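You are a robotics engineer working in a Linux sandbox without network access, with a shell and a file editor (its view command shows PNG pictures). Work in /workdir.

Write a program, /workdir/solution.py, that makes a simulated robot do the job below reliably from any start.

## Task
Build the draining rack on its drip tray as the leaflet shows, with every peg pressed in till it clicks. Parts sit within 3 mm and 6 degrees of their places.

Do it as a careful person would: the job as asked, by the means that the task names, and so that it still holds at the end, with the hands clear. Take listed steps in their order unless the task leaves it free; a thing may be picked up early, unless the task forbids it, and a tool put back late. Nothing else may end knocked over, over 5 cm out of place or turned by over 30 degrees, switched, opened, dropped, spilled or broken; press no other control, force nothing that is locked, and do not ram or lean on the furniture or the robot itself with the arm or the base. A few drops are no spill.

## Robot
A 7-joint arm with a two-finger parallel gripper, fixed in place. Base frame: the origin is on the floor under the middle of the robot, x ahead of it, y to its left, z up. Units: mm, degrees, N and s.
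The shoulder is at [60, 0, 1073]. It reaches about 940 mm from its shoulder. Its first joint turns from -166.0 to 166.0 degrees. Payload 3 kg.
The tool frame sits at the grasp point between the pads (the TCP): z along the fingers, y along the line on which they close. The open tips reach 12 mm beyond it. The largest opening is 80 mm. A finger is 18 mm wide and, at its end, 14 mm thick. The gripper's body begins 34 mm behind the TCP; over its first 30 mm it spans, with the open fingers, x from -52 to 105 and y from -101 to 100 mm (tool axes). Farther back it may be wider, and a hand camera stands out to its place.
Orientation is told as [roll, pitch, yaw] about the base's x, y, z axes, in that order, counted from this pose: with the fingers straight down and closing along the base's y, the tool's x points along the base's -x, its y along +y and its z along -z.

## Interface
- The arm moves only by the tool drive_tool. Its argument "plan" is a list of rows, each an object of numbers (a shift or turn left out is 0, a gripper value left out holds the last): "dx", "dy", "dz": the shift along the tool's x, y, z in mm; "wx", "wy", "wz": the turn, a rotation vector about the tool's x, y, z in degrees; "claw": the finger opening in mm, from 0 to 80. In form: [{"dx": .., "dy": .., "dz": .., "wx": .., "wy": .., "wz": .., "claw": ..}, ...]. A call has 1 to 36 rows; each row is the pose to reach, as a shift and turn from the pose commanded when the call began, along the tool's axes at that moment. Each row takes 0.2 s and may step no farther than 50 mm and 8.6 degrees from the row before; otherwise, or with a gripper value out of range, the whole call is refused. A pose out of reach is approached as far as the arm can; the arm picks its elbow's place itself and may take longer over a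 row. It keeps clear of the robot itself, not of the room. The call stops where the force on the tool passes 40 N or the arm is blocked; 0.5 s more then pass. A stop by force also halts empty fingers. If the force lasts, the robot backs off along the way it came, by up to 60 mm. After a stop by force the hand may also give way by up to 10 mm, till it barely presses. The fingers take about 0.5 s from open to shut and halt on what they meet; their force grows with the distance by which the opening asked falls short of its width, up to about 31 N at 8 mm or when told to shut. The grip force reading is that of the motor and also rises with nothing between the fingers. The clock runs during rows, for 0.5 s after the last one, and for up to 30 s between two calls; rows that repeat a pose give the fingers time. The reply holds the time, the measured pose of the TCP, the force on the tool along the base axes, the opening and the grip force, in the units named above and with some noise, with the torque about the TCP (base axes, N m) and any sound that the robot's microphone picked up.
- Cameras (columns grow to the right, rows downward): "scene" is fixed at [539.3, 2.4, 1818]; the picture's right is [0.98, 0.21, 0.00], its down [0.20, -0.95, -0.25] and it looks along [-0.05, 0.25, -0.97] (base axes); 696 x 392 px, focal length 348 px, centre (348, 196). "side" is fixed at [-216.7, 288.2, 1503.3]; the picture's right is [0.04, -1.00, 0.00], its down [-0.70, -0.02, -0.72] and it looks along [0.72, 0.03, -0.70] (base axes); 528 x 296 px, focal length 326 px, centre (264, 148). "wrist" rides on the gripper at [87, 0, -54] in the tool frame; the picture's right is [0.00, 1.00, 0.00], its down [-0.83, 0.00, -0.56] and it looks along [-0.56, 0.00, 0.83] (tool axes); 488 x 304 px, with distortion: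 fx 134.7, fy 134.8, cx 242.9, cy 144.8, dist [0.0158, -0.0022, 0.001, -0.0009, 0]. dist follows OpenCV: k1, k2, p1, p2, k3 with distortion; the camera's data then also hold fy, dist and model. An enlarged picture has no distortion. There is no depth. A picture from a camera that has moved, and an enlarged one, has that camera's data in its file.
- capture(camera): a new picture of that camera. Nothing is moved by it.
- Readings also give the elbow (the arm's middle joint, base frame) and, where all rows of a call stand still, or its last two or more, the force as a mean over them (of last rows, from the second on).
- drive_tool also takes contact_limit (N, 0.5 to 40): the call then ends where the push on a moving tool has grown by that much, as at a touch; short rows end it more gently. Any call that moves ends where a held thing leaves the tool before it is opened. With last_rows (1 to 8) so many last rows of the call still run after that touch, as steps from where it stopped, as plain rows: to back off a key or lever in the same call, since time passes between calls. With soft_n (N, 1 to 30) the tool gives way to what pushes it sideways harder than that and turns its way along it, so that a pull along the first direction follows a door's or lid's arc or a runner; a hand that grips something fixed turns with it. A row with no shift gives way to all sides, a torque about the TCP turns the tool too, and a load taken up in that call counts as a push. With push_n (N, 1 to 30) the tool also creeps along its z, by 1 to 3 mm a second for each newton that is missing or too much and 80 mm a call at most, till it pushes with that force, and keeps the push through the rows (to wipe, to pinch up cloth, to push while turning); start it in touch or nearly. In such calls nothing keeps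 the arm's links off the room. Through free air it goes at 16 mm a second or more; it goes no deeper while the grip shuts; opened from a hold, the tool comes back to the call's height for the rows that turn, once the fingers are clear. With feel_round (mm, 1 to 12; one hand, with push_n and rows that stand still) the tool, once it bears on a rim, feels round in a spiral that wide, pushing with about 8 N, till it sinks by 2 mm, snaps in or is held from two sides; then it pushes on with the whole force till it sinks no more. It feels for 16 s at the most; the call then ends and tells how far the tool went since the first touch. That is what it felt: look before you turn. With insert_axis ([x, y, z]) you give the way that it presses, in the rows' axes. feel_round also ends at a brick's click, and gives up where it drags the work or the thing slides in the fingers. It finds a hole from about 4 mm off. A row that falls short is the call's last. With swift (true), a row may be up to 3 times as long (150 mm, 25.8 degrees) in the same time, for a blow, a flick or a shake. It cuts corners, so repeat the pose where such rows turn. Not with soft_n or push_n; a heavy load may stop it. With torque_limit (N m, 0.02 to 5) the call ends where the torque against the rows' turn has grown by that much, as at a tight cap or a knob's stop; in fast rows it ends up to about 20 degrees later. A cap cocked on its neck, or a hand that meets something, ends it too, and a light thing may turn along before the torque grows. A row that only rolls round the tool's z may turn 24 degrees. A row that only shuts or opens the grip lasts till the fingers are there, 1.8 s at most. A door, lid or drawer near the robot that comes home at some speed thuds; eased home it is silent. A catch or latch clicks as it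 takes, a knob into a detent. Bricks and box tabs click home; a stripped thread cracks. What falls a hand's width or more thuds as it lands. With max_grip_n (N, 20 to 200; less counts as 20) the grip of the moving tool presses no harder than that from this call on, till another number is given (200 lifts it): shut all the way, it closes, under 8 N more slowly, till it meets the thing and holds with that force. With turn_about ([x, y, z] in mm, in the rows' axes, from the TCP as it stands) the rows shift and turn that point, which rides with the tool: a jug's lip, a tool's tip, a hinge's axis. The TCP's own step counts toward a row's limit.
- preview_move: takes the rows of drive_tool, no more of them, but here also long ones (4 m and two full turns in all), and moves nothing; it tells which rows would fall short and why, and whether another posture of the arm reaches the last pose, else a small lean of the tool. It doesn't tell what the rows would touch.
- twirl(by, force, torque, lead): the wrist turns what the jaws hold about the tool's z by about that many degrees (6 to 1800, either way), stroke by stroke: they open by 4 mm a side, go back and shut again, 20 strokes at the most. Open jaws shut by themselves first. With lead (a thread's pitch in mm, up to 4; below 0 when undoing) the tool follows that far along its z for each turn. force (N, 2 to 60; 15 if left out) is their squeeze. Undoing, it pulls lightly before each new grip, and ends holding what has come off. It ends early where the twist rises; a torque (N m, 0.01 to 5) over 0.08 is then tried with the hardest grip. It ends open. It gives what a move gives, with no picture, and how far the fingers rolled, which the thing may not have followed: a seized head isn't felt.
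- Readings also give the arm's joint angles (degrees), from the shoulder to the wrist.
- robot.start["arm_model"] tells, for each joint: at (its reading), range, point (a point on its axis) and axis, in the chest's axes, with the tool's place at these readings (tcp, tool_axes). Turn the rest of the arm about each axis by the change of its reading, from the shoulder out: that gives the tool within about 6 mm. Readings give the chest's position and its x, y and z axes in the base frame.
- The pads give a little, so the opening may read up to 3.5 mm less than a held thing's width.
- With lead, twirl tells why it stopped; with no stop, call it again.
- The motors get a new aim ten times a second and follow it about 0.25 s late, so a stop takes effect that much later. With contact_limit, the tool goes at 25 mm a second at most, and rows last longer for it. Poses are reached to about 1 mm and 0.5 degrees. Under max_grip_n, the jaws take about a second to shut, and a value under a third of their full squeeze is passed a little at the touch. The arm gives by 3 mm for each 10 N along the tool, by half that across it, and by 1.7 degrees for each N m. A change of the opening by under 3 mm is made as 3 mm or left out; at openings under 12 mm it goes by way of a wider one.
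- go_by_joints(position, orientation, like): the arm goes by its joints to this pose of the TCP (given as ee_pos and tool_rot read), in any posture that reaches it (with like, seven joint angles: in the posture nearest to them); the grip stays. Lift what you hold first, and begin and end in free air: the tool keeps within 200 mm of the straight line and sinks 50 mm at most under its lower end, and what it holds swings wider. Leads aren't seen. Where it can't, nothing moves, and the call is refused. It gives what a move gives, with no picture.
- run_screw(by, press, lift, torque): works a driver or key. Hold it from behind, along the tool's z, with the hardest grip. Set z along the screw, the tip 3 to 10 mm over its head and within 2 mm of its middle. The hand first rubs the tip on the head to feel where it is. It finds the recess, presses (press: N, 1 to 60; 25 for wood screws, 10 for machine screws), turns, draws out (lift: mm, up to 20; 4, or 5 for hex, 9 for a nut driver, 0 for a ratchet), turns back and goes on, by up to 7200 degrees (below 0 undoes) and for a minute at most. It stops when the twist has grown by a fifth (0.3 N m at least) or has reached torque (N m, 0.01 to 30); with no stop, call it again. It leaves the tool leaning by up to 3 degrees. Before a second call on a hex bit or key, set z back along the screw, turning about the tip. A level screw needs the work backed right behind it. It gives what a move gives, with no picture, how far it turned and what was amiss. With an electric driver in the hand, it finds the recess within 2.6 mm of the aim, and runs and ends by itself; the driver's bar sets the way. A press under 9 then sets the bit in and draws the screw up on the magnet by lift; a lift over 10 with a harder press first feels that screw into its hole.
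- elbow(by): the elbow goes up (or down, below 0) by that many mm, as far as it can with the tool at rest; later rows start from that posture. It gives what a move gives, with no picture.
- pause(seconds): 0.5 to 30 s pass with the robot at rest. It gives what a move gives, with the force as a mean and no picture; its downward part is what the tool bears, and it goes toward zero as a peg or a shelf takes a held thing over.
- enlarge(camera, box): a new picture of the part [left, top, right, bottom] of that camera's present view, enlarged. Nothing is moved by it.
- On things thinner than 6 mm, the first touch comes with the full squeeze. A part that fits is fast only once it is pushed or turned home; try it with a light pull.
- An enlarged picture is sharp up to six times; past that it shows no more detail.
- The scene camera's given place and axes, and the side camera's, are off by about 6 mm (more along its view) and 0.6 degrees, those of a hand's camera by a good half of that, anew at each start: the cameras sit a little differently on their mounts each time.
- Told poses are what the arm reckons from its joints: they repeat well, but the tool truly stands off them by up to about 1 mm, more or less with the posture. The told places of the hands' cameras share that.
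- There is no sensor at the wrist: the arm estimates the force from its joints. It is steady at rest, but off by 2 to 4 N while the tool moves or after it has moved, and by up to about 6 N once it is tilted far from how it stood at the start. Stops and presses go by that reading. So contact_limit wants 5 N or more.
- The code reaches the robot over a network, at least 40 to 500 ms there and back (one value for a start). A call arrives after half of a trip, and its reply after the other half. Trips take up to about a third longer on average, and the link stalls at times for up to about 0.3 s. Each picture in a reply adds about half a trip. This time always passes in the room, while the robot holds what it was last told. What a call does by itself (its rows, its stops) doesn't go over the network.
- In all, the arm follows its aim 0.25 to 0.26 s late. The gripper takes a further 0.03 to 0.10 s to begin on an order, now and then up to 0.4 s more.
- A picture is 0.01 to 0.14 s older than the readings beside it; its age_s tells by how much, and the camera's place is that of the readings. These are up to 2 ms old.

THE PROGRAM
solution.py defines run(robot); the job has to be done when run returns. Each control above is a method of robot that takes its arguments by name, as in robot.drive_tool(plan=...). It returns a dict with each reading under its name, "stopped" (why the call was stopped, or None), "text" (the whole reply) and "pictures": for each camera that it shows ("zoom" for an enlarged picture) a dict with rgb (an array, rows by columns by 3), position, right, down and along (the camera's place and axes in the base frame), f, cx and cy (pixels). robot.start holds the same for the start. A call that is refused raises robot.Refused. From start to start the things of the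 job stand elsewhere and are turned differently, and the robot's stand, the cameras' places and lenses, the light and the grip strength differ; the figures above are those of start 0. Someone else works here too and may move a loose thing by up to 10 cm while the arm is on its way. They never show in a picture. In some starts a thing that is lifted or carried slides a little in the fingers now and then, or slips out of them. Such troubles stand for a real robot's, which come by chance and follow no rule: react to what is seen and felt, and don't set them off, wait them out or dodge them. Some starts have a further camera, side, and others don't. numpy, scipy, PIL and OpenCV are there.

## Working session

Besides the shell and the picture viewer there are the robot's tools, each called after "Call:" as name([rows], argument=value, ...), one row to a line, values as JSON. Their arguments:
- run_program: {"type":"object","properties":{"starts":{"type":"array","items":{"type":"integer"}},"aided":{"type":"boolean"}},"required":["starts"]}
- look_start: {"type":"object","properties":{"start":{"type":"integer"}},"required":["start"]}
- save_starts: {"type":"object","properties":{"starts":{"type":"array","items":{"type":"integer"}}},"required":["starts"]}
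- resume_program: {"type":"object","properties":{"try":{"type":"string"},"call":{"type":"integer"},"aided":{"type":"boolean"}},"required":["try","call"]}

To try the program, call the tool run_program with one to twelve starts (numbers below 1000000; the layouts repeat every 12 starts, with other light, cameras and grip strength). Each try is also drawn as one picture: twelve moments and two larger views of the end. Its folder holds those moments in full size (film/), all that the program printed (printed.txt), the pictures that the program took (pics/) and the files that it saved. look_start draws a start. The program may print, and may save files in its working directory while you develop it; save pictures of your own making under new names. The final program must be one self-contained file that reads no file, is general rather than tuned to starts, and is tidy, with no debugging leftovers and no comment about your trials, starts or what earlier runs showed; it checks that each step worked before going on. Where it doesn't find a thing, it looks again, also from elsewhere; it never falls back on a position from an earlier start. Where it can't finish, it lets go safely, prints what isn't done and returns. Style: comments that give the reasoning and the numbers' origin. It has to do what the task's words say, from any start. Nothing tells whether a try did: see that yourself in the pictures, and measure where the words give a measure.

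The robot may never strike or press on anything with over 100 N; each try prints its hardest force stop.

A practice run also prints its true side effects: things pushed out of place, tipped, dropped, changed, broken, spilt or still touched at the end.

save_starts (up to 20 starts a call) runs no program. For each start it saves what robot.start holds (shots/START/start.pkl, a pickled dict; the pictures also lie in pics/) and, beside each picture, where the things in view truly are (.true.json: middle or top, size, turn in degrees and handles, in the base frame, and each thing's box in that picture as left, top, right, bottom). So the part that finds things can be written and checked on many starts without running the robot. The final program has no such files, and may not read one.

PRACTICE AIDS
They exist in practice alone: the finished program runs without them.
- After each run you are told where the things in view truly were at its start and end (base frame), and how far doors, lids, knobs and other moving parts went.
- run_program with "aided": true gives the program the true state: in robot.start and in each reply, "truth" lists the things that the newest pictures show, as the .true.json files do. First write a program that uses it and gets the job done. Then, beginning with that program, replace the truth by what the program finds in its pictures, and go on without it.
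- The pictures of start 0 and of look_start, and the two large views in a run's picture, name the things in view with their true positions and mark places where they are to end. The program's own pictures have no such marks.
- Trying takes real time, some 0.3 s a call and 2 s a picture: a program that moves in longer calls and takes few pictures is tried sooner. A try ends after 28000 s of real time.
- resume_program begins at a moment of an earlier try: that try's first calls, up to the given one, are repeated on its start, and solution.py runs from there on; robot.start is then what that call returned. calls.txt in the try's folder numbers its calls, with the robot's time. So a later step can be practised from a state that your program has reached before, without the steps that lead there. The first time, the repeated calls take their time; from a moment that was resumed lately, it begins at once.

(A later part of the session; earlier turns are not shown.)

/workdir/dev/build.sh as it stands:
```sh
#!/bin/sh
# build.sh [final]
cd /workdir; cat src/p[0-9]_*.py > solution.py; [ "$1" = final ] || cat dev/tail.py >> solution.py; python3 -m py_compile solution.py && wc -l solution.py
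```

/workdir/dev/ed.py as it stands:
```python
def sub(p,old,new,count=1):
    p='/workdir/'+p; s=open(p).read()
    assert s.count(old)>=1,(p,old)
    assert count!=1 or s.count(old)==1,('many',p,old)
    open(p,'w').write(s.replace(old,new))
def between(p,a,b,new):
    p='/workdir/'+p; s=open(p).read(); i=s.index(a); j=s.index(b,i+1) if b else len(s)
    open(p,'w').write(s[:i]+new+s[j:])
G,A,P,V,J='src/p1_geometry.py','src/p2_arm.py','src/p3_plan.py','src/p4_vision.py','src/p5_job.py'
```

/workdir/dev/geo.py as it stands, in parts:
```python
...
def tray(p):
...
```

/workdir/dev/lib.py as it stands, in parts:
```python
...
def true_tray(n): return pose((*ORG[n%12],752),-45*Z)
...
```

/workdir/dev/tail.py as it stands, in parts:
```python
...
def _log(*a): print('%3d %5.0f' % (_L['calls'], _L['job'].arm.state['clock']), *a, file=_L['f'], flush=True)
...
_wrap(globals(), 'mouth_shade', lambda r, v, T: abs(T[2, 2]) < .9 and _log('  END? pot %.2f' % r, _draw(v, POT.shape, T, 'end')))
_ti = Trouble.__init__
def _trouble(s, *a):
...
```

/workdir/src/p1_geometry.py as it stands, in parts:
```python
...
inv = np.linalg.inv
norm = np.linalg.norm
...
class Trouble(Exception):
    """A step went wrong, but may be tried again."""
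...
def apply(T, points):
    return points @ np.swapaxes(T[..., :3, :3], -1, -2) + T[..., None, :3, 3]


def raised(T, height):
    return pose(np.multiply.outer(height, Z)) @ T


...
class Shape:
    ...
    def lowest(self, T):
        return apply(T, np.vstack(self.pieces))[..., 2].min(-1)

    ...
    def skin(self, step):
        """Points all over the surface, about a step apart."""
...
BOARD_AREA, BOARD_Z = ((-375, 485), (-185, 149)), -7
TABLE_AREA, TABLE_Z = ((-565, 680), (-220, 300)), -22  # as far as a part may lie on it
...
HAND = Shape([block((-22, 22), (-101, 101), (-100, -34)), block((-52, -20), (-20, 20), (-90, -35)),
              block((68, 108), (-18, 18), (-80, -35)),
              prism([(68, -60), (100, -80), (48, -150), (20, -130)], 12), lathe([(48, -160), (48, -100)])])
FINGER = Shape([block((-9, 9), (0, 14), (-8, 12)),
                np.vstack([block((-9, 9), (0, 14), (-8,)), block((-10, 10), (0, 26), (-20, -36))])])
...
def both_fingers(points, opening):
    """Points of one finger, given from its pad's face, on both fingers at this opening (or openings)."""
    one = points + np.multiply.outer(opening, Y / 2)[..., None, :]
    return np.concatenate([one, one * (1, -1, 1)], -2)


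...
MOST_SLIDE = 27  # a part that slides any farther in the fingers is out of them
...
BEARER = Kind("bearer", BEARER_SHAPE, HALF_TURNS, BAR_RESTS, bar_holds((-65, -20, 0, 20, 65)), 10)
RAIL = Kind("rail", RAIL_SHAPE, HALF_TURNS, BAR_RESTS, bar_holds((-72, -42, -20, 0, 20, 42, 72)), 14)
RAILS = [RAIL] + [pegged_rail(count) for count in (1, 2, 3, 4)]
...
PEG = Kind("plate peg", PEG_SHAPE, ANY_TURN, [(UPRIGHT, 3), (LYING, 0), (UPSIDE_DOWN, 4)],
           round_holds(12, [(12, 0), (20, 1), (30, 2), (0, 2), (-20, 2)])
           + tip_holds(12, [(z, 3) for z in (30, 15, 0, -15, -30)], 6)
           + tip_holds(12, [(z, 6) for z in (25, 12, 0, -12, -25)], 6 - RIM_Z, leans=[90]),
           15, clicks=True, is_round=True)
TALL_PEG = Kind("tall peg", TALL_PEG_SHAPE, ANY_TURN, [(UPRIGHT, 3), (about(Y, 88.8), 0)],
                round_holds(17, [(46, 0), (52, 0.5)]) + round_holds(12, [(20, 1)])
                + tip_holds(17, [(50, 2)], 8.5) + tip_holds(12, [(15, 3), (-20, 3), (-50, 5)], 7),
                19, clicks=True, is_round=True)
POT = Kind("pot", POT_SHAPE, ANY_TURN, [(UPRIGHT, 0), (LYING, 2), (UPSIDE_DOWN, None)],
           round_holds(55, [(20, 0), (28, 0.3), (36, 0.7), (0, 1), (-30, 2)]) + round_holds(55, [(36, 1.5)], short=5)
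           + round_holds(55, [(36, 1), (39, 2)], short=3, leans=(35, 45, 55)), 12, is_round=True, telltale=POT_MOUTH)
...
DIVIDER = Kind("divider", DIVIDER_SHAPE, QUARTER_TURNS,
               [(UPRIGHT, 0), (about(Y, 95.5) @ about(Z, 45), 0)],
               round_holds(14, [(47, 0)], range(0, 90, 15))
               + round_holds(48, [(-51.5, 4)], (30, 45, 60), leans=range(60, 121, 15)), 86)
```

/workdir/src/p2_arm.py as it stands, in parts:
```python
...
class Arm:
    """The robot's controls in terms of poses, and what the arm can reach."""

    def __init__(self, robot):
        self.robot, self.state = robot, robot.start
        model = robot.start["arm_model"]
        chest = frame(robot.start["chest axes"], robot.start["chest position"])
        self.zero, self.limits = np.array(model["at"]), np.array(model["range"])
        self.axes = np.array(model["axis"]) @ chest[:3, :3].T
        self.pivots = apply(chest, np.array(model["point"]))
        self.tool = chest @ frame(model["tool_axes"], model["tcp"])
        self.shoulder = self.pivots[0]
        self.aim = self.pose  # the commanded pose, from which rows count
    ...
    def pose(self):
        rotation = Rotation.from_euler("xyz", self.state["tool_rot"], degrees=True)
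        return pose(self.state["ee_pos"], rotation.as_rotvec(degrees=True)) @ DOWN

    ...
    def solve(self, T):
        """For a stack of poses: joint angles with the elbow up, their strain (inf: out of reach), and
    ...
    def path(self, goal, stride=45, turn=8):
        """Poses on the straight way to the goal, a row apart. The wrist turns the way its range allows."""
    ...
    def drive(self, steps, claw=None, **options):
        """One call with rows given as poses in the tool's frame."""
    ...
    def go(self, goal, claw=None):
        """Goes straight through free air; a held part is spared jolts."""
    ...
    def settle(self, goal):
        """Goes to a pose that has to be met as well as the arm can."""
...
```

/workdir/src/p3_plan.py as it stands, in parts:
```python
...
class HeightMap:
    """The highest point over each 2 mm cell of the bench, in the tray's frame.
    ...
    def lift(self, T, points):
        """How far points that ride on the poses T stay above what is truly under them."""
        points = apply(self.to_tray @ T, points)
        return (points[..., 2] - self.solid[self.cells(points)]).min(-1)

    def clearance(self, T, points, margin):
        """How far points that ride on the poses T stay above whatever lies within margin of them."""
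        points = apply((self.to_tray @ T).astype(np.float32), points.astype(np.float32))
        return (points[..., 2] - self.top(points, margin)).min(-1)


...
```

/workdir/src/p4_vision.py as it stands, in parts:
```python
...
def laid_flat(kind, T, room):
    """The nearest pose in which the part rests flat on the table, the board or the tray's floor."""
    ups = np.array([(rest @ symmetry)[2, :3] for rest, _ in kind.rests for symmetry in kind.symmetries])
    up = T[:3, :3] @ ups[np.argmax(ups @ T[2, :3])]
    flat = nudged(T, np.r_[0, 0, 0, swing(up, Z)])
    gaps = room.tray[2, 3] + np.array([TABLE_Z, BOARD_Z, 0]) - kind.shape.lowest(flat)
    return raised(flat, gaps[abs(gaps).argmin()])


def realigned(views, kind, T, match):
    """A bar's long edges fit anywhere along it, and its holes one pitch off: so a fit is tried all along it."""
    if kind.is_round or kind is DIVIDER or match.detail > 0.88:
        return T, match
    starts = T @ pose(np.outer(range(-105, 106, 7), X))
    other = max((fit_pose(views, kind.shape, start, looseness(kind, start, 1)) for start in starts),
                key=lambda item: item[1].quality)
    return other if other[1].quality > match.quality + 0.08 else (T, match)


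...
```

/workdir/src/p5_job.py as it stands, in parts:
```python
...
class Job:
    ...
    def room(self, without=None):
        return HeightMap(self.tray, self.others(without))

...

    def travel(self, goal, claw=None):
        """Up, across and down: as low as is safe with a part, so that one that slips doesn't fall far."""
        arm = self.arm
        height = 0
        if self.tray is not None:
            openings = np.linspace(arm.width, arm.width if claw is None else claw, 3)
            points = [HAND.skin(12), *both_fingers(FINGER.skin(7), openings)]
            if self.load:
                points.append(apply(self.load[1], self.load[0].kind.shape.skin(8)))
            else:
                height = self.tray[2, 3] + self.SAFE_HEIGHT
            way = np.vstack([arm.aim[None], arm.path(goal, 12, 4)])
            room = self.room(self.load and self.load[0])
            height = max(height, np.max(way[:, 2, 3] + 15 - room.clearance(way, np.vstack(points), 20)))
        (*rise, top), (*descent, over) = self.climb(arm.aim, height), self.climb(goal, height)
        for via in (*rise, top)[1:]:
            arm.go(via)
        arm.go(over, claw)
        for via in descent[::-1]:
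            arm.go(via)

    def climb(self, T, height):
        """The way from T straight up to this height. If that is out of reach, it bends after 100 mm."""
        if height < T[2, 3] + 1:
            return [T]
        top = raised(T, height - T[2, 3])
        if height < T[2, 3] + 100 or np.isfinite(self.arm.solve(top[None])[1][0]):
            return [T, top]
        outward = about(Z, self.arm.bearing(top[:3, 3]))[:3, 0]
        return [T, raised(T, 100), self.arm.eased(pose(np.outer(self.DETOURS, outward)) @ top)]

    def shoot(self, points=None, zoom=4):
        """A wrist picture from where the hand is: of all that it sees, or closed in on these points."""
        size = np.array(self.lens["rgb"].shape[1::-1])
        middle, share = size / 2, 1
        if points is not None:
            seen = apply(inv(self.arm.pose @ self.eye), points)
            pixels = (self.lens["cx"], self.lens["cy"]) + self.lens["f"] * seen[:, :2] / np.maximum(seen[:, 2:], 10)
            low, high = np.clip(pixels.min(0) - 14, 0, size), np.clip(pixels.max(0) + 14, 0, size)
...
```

View /workdir/dev/a.png

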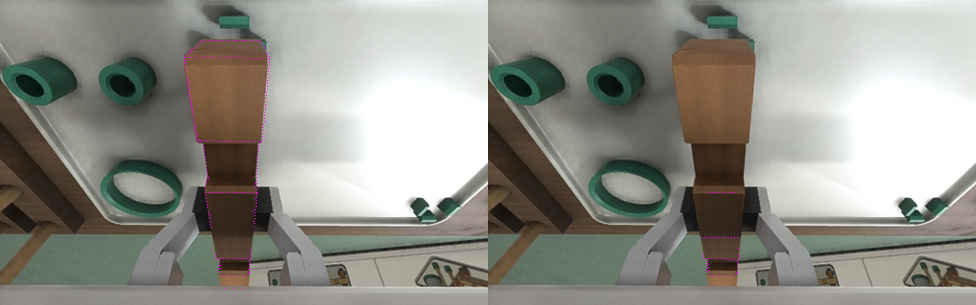

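```bash
cd /workdir/dev; python3 - <<'E'
from ed import *
sub(V,'''                key=lambda item: item[1].quality)
    return other if other[1].quality > match.quality + 0.08 else (T, match)''','''                key=lambda item: item[1].quality * (item[1].length > 0.6 * match.length))  # a scrap fits anywhere
    return other if other[1].quality > match.quality + 0.08 else (T, match)''')
between(J,'''    def travel(self, goal, claw=None):''','''    def climb(self''','''    def travel(self, goal, claw=None):
        """Up, across and down, over all that is known."""
        arm, height = self.arm, 0
        if self.tray is not None:
            openings = np.linspace(arm.width, arm.width if claw is None else claw, 3)
            points = [HAND.skin(12), *both_fingers(FINGER.skin(7), openings)]
            if self.load:
                points.append(apply(self.load[1], self.load[0].kind.shape.skin(8)))
            way = np.vstack([arm.aim[None], arm.path(goal, 12, 4)])
            touching = way[:, 2, 3] - self.room(self.load and self.load[0]).clearance(way, np.vstack(points), 20)
            if self.load and self.carry(way, touching):
                return
            height = max(touching.max() + 15, 0 if self.load else self.tray[2, 3] + self.SAFE_HEIGHT)
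        (*rise, top), (*descent, over) = self.climb(arm.aim, height), self.climb(goal, height)
        for via in (*rise, top)[1:]:
            arm.go(via)
        arm.go(over, claw)
        for via in descent[::-1]:
            arm.go(via)

    def carry(self, way, touching):
        """Carries a part along a way, no higher than need be: one that slips from high up bounces off the table.

        touching is the height at which it would touch something, for each pose. False: that is out of reach.
        """
        heights = np.minimum(touching + MOST_SLIDE + 3, touching.max() + 15)
        heights[[0, -1]] = np.maximum(heights[[0, -1]], way[[0, -1], 2, 3])
        rows = np.arange(len(way))
        heights = (heights - 15 * abs(rows - rows[:, None])).max(1)  # it rises and sinks by 15 mm a row at most
        poses = raised(way, heights - way[:, 2, 3])
        if np.isinf(self.arm.solve(poses[1:-1] if len(poses) > 2 else poses)[1]).any():
            return False
        self.arm.go(poses[0])
        self.arm.follow(poses[1:])
        self.arm.go(way[-1])
        return True

''')
E
grep -n "def go" -A14 ../src/p2_arm.py
```

```text
133:    def go(self, goal, claw=None):
134-        """Goes straight through free air; a held part is spared jolts."""
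135-        for _ in range(8):
136-            poses = self.path(goal, 30, 6) if self.holding else self.path(goal)
137-            leg = poses[:20]  # these turn by less than 180 degrees, so their rotation vectors can't be mistaken
138-            self.drive(inv(self.aim) @ leg, claw)
139-            if self.state["stopped"] or norm((self.pose - leg[-1])[:3, 3]) > 40:
140-                break
141-            if len(leg) == len(poses):
142-                return
143-        raise Trouble("the arm did not get there")
144-
145-    def settle(self, goal):
146-        """Goes to a pose that has to be met as well as the arm can."""
147-        for _ in range(4):
```

```bash
cd /workdir/dev; python3 - <<'E'
from ed import *
between(A,'''    def go(self, goal, claw=None):''','''    def settle(self''','''    def follow(self, poses, claw=None):
        """Goes through poses in free air that are a row apart."""
        for first in range(0, len(poses), self.LEG):
            leg = poses[first:first + self.LEG]
            self.drive(inv(self.aim) @ leg, claw)
            if self.state["stopped"] or norm((self.pose - leg[-1])[:3, 3]) > 40:
                raise Trouble("the arm did not get there")

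    def go(self, goal, claw=None):
        """Goes straight through free air; a held part is spared jolts."""
        for _ in range(8):
            poses = self.path(goal, 30, 6) if self.holding else self.path(goal)
            self.follow(poses[:self.LEG], claw)
            if len(poses) <= self.LEG:
                return
        raise Trouble("the arm did not get there")

''')
sub(A,'''    """The robot's controls in terms of poses, and what the arm can reach."""
''','''    """The robot's controls in terms of poses, and what the arm can reach."""

    LEG = 20  # rows to a call: they turn by less than 180 degrees, so their rotation vectors can't be mistaken
''')
sub(J,"arm.path(goal, 12, 4)","arm.path(goal, 12, 3)")
sub(J,'''        rows = np.arange(len(way))
        heights = (heights - 15 * abs(rows - rows[:, None])).max(1)  # it rises and sinks by 15 mm a row at most
        poses = raised(way, heights - way[:, 2, 3])
        if np.isinf(self.arm.solve(poses[1:-1] if len(poses) > 2 else poses)[1]).any():
            return False
        self.arm.go(poses[0])
        self.arm.follow(poses[1:])
''','''        steps = np.arange(len(way))
        heights = (heights - 12 * abs(steps - steps[:, None])).max(1)  # ramps, no steeper than about 45 degrees
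        poses = raised(way, heights - way[:, 2, 3])
        if np.isinf(self.arm.solve(poses)[1]).any():
            return False
        self.arm.go(poses[0])
        self.arm.follow(poses[1 + len(poses) % 2::2])
''')
sub('dev/tail.py',"_ti = Trouble.__init__","""_cy = Job.carry
def _carry(s, way, touching):
    f, zs = s.arm.follow, []
    def g(p, *a): zs.append(p[:, 2, 3] - s.tray[2, 3]); return f(p, *a)
    s.arm.follow = g
    try: r = _cy(s, way, touching)
    finally: del s.arm.follow
    _log('  CARRY', r, zs and max(zs, key=len).round().astype(int).tolist()); return r
Job.carry = _carry
_ti = Trouble.__init__""")
E
./build.sh
```

```text
2265 solution.py
```

Call:
run_program(starts=[8410,8401,9605], aided=true)

```text
start 8410: the program ran to its end; ended at 682 s after 599 calls; force stops 0; side effects: none; picture: runs/040_start8410/film.png
truly, at the start (base frame, mm): short bearer middle [361.0, 389.0, 758.0], turned 45.0 degrees; short bearer middle [322.0, 428.0, 758.0], turned 45.0 degrees; peg rail middle [297.0, 481.0, 758.0], turned 45.0 degrees; peg rail middle [258.0, 520.0, 758.0], turned 45.0 degrees; cutlery pot middle [817.0, -59.0, 790.0], turned 60.0 degrees; cutlery divider middle [665.0, -93.0, 799.0], turned -89.0 degrees; plate peg middle [608.0, 14.0, 785.0], turned -45.0 degrees; plate peg middle [647.0, 53.0, 785.0], turned -45.0 degrees; plate peg middle [686.0, 92.0, 785.0], turned -45.0 degrees; plate peg middle [725.0, 131.0, 785.0], turned -45.0 degrees; plate peg middle [643.0, -21.0, 785.0], turned -45.0 degrees; plate peg middle [682.0, 18.0, 785.0], turned -45.0 degrees; plate peg middle [721.0, 57.0, 785.0], turned -45.0 degrees; plate peg middle [760.0, 95.0, 785.0], turned -45.0 degrees; tall glass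 peg middle [764.0, 170.0, 810.0], turned -45.0 degrees; tall glass peg middle [799.0, 134.0, 810.0], turned -45.0 degrees
truly, at the end (base frame, mm): short bearer middle [434.0, 366.0, 765.0], turned 45.0 degrees; short bearer middle [564.0, 236.0, 765.0], turned 45.0 degrees; peg rail middle [528.0, 330.0, 777.0], turned -45.0 degrees; peg rail middle [469.0, 271.0, 777.0], turned -45.0 degrees; cutlery pot middle [652.0, 209.0, 797.0], turned 79.0 degrees; cutlery divider middle [652.0, 208.0, 810.0], turned -45.0 degrees; plate peg middle [484.0, 375.0, 815.0], turned -1.0 degrees; plate peg middle [543.0, 315.0, 815.0], turned 25.0 degrees; plate peg middle [424.0, 315.0, 815.0], turned -7.0 degrees; plate peg middle [484.0, 256.0, 815.0], turned 33.0 degrees; plate peg middle [514.0, 345.0, 815.0], turned -104.0 degrees; plate peg middle [573.0, 286.0, 815.0], turned -107.0 degrees; plate peg middle [454.0, 286.0, 815.0], turned -79.0 degrees; plate peg middle [514.0, 226.0, 815.0], turned -67.0 degrees; tall glass peg middle [566.0, 155.0, 817.0], turned -43.0 degrees; tall glass peg middle [599.0, 121.0, 817.0], turned -45.0 degrees
rail: it slipped out of the fingers
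rail: it is no longer where it was
rail: it slipped out of the fingers
The rack is built, and every peg has clicked.

start 8401: the program ran to its end; ended at 664 s after 555 calls; force stops 0; side effects: none; picture: runs/040_start8401/film.png
truly, at the start (base frame, mm): short bearer middle [325.0, 566.0, 758.0], turned 45.0 degrees; short bearer middle [286.0, 605.0, 758.0], turned 45.0 degrees; peg rail middle [262.0, 658.0, 758.0], turned 45.0 degrees; peg rail middle [145.0, 665.0, 758.0], turned -107.0 degrees; cutlery pot middle [873.0, 253.0, 790.0], turned 102.0 degrees; cutlery divider middle [711.0, 166.0, 799.0], turned 122.0 degrees; plate peg middle [573.0, 191.0, 785.0], turned -45.0 degrees; plate peg middle [612.0, 230.0, 785.0], turned -45.0 degrees; plate peg middle [651.0, 269.0, 785.0], turned -45.0 degrees; plate peg middle [689.0, 308.0, 785.0], turned -45.0 degrees; plate peg middle [608.0, 156.0, 785.0], turned -45.0 degrees; plate peg middle [647.0, 194.0, 785.0], turned -45.0 degrees; plate peg middle [686.0, 233.0, 785.0], turned -45.0 degrees; plate peg middle [725.0, 272.0, 785.0], turned -45.0 degrees; tall glass peg middle [728.0, 346.0, 810.0], turned -45.0 degrees; tall glass peg middle [764.0, 311.0, 810.0], turned -45.0 degrees
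truly, at the end (base frame, mm): short bearer middle [398.0, 542.0, 765.0], turned 45.0 degrees; short bearer middle [528.0, 412.0, 765.0], turned 45.0 degrees; peg rail middle [493.0, 508.0, 777.0], turned 135.0 degrees; peg rail middle [434.0, 447.0, 777.0], turned -45.0 degrees; cutlery pot middle [618.0, 387.0, 797.0], turned 100.0 degrees; cutlery divider middle [617.0, 387.0, 810.0], turned 135.0 degrees; plate peg middle [448.0, 552.0, 815.0], turned -5.0 degrees; plate peg middle [508.0, 493.0, 815.0], turned 7.0 degrees; plate peg middle [389.0, 492.0, 815.0], turned 6.0 degrees; plate peg middle [449.0, 432.0, 816.0], turned 34.0 degrees; plate peg middle [478.0, 522.0, 815.0], turned 45.0 degrees; plate peg middle [537.0, 463.0, 815.0], turned 12.0 degrees; plate peg middle [419.0, 462.0, 815.0], turned 39.0 degrees; plate peg middle [478.0, 403.0, 815.0], turned -6.0 degrees; tall glass peg middle [531.0, 333.0, 817.0], turned -27.0 degrees; tall glass peg middle [565.0, 299.0, 817.0], turned -71.0 degrees
The rack is built, and every peg has clicked.

start 9605: the program ran to its end; ended at 831 s after 621 calls; force stops 0; side effects: none; picture: runs/040_start9605/film.png
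truly, at the start (base frame, mm): short bearer middle [342.0, 250.0, 758.0], turned 143.0 degrees; short bearer middle [251.0, 499.0, 758.0], turned 45.0 degrees; peg rail middle [197.0, 520.0, 758.0], turned 46.0 degrees; peg rail middle [122.0, 624.0, 743.0], turned -136.0 degrees; cutlery pot middle [827.0, 90.0, 790.0], turned -90.0 degrees; cutlery divider middle [801.0, -51.0, 749.0], turned -147.0 degrees; plate peg middle [537.0, 85.0, 785.0], turned -45.0 degrees; plate peg middle [576.0, 124.0, 785.0], turned -45.0 degrees; plate peg middle [615.0, 163.0, 785.0], turned -45.0 degrees; plate peg middle [654.0, 202.0, 785.0], turned -45.0 degrees; plate peg middle [573.0, 49.0, 785.0], turned -45.0 degrees; plate peg middle [612.0, 88.0, 785.0], turned -45.0 degrees; plate peg middle [651.0, 127.0, 785.0], turned -45.0 degrees; plate peg middle [689.0, 166.0, 785.0], turned -45.0 degrees; tall glass peg middle [693.0, 240.0, 810.0], turned -45.0 degrees; tall glass peg middle [728.0, 205.0, 810.0], turned -45.0 degrees
truly, at the end (base frame, mm): short bearer middle [363.0, 437.0, 765.0], turned -135.0 degrees; short bearer middle [493.0, 307.0, 765.0], turned 45.0 degrees; peg rail middle [458.0, 402.0, 777.0], turned 135.0 degrees; peg rail middle [398.0, 342.0, 777.0], turned -45.0 degrees; cutlery pot middle [581.0, 281.0, 797.0], turned -86.0 degrees; cutlery divider middle [581.0, 280.0, 810.0], turned 45.0 degrees; plate peg middle [414.0, 446.0, 815.0], turned 23.0 degrees; plate peg middle [473.0, 387.0, 815.0], turned 17.0 degrees; plate peg middle [353.0, 387.0, 815.0], turned -62.0 degrees; plate peg middle [413.0, 327.0, 815.0], turned -47.0 degrees; plate peg middle [443.0, 416.0, 816.0], turned 11.0 degrees; plate peg middle [503.0, 357.0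, 815.0], turned -99.0 degrees; plate peg middle [383.0, 357.0, 815.0], turned -87.0 degrees; plate peg middle [442.0, 297.0, 815.0], turned -45.0 degrees; tall glass peg middle [495.0, 227.0, 817.0], turned -18.0 degrees; tall glass peg middle [529.0, 193.0, 817.0], turned -62.0 degrees
pot: it is no longer where it was
The rack is built, and every peg has clicked.
```

```bash
cd /workdir; grep -E "CARRY|TROUBLE|BRING" runs/040_start8410/log.txt | cut -c1-150 | sed -n '5,16p;28,60p'; grep -c "CARRY False" runs/040*/log.txt;  grep -E "TROUBLE|see |PLAN|hold" runs/040_start9605/log.txt | grep -B2 -A3 -E "no longer|too far" | cut -c1-175
```

```text
107   146 BRING rail seat 2
122   163 TROUBLE ('it slipped out of the fingers',) [-172.6    5.    56.7] up[0.01, 0.0, -1.0] [55.4, 24.5, -2.1, 130.0, 2.6, 25.7, 38.7] ['0.98']
131   172 TROUBLE ('it is no longer where it was',) [-216.7   -7.2   50.3] up[0.0, 0.0, -1.0] [58.6, 24.9, -0.6, 130.7, 1.0, 24.4, 29.5] ['0.66']
147   190 TROUBLE ('it slipped out of the fingers',) [-140.8   23.5   57.8] up[0.0, 0.0, -1.0] [55.7, 26.1, -5.7, 127.1, 6.0, 27.0, 40.0] ['0.99']
167   221   CARRY True [62, 62, 62, 62, 62, 62, 62, 62, 62, 62, 74]
177   232 BRING rail seat 3
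193   253   CARRY True [39, 39, 39, 39, 39, 57, 69, 69, 69, 69, 69, 69, 69, 69, 69, 69]
204   266 BRING plate peg seat 4
220   286   CARRY True [90, 90, 89, 99, 100, 100, 100, 105, 105, 105, 105, 105, 93, 105, 105, 105, 113]
234   298 BRING plate peg seat 5
251   320   CARRY True [92, 116, 140, 140, 116, 101, 101, 101, 101, 121, 121, 120, 108, 120, 120, 120, 140]
266   333 BRING plate peg seat 6
452   532 BRING pot seat 12
469   554   CARRY True [87, 87, 87, 104, 104, 104, 104, 104, 103, 104, 104, 104, 104, 104]
479   563 BRING divider seat 13
495   582   CARRY True [129, 141, 141, 141, 141, 141, 141, 141, 159, 183, 207, 207, 207, 219]
506   595 BRING tall peg seat 14
522   612   CARRY True [153, 155, 179, 203, 215, 215, 191, 167, 160]
538   626 BRING tall peg seat 15
555   644   CARRY True [150, 150, 150, 150, 150, 149, 148, 153, 154]
runs/040_start8401/log.txt:0
runs/040_start8410/log.txt:0
runs/040_start9605/log.txt:0
416   565   see pot True [480.9  83.   38.2] up[0.0, 0.0, 1.0] s0.91 d0.91 n992 c0.74 ERR[ 0.4 -0.1 -0. ] tilt 0/0 v035_pot
417   565 PLAN pot lean 0>0 grip [ 0.  0. 20.] open 79 FINAL [173.  45.  45.] up[0.0, 0.0, 1.0]
420   569 TROUBLE ('it is no longer where it was',) [481.2  83.6 107.6] up[-0.0, 0.0, -1.0] [9.0, 56.4, -3.7, 62.4, 3.5, 61.2, -1.3] ['0.46']
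425   574   see pot False [480.4 100.6  38. ] up[-0.0, -0.0, 1.0] s0.39 d0.39 n938 c0.18 ERR[ 33.5 -40.2  -0.2] tilt 0/0 v036_pot
433   583   see pot True [428.8 105.9  38. ] up[0.0, 0.0, 1.0] s0.86 d0.87 n1015 c0.64 ERR[ 0.8 -0.  -0.2] tilt 0/0 v037_pot
434   583 PLAN pot lean 0>0 grip [ 0.  0. 20.] open 79 FINAL [173.  45.  45.] up[0.0, 0.0, 1.0]
```

```bash
cd /workdir; awk '$1>=107 && $1<=150' runs/040_start8410/log.txt | cut -c1-200; grep -h "left the tool" runs/03[19]*/log.txt runs/029*/log.txt| cut -c1-100
```

```text
107   146   see bearer True [-92.6  -0.2  13. ] up[-0.0, -0.0, 1.0] s0.92 d0.88 n1102 c0.66 ERR[ 0.2 -0.2 -0.4] tilt 0/0 v012_bearer
107   146 BRING rail seat 2
111   150   see rail True [-270.3  -15.4    6. ] up[-0.0, 0.0, 1.0] s0.91 d0.94 n1339 c0.91 ERR[ 0.1  0.  -0.4] tilt 0/0 v013_rail
112   150 PLAN rail lean 0>0 grip [-0.  0.  3.] open 44 FINAL [ 0.  42.5 25. ] up[0.0, 0.0, 1.0]
122   161        [] z 808.3 F [-0.9, 2.6, 0.9] w 0.0 ['stopped in row 7: the held thing left the tool; the commanded pose is now the measured one']
122   163 TROUBLE ('it slipped out of the fingers',) [-172.6    5.    56.7] up[0.01, 0.0, -1.0] [55.4, 24.5, -2.1, 130.0, 2.6, 25.7, 38.7] ['0.98']
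127   168   see rail True [-216.7   -7.2   12.6] up[0.0, 0.0, 1.0] s0.79 d0.65 n1444 c0.76 ERR[-1.3 -3.1  6.1] tilt 0/0 v014_rail
128   168 PLAN rail lean 0>0 grip [-0.  0.  3.] open 44 FINAL [ 0.  42.5 25. ] up[0.0, 0.0, 1.0]
131   172 TROUBLE ('it is no longer where it was',) [-216.7   -7.2   50.3] up[0.0, 0.0, -1.0] [58.6, 24.9, -0.6, 130.7, 1.0, 24.4, 29.5] ['0.66']
136   177   see rail True [-218.    -4.3    6. ] up[-0.0, 0.0, 1.0] s0.95 d0.96 n1384 c0.88 ERR[-0.1 -0.2 -0.4] tilt 0/0 v015_rail
137   177 PLAN rail lean 0>0 grip [20. -0.  3.] open 44 FINAL [ 0.  42.5 25. ] up[0.0, 0.0, 1.0]
147   188        [] z 809.4 F [0.0, 1.6, -0.4] w 0.0 ['stopped in row 5: the held thing left the tool; the commanded pose is now the measured one']
147   190 TROUBLE ('it slipped out of the fingers',) [-140.8   23.5   57.8] up[0.0, 0.0, -1.0] [55.7, 26.1, -5.7, 127.1, 6.0, 27.0, 40.0] ['0.99']
 68   105        [] z 801.7 F [0.0, 0.1, 0.4] w 0.0 ['stopped in row 1: the held thing left the tool
423   555        [] z 853.1 F [0.0, 1.6, -0.3] w 3.1 ['stopped in row 3: the held thing left the too
483   562        [] z 958.3 F [1.6, 1.8, 0.8] w 0.0 ['stopped in row 3: the held thing left the tool
148   208        [] z 817.0 F [1.0, 1.4, 0.1] w 0.0 ['stopped in row 5: the held thing left the tool
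624   838        [] z 936.9 F [1.1, 0.3, -1.2] w 0.0 ['heard: thud', 'stopped in row 13: the held th
796  1100        [] z 936.7 F [0.7, 0.3, -2.1] w 0.0 ['heard: thud', 'stopped in row 13: the held th
```

```bash
cd /workdir/dev; python3 - <<'E'
from ed import *
sub(V,'''    gaps = room.tray[2, 3] + np.array([TABLE_Z, BOARD_Z, 0]) - kind.shape.lowest(flat)
    return raised(flat, gaps[abs(gaps).argmin()])
''','''    gaps = room.tray[2, 3] + np.array([TABLE_Z, BOARD_Z, 0]) - kind.shape.lowest(flat)
    gaps = gaps[room.lift(raised(flat, gaps), kind.shape.skin(4)) < 1]  # only levels that there are at this place
    return raised(flat, gaps[abs(gaps).argmin()])
''')
E
python3 - <<'E'
from lib import *
room=HeightMap(true_tray(0),[])
for k in (BEARER,RAIL,PEG,TALL_PEG,POT,DIVIDER,*RAILS[1:]):
    print(k.name,[round(float(k.shape.lowest(r)-apply(r,k.shape.skin(4))[:,2].min()),2) for r,_ in k.rests])
    for r,_ in k.rests: laid_flat(k,room.tray@pose((-500,-300,10))@r,room)
E
./build.sh
```

```text
bearer [0.0, 0.0, 0.0, 0.0]
rail [0.0, 0.0, 0.0, 0.0]
plate peg [0.0, -0.32, 0.0]
tall peg [0.0, -0.24]
pot [0.0, -0.0, 0.0]
divider [0.0, 0.0]
rail [0.0, 0.0, 0.0]
rail [0.0, 0.0, 0.0]
rail [0.0, 0.0, 0.0]
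rail [0.0, 0.0, 0.0]
2266 solution.py
```

```bash
cd /workdir/dev; python3 - <<'E'
from ed import *
sub(V,"kind.shape.skin(4)) < 1]  # only","kind.shape.skin(4)) < 3]  # only")
E
./build.sh
```

```text
2266 solution.py
```

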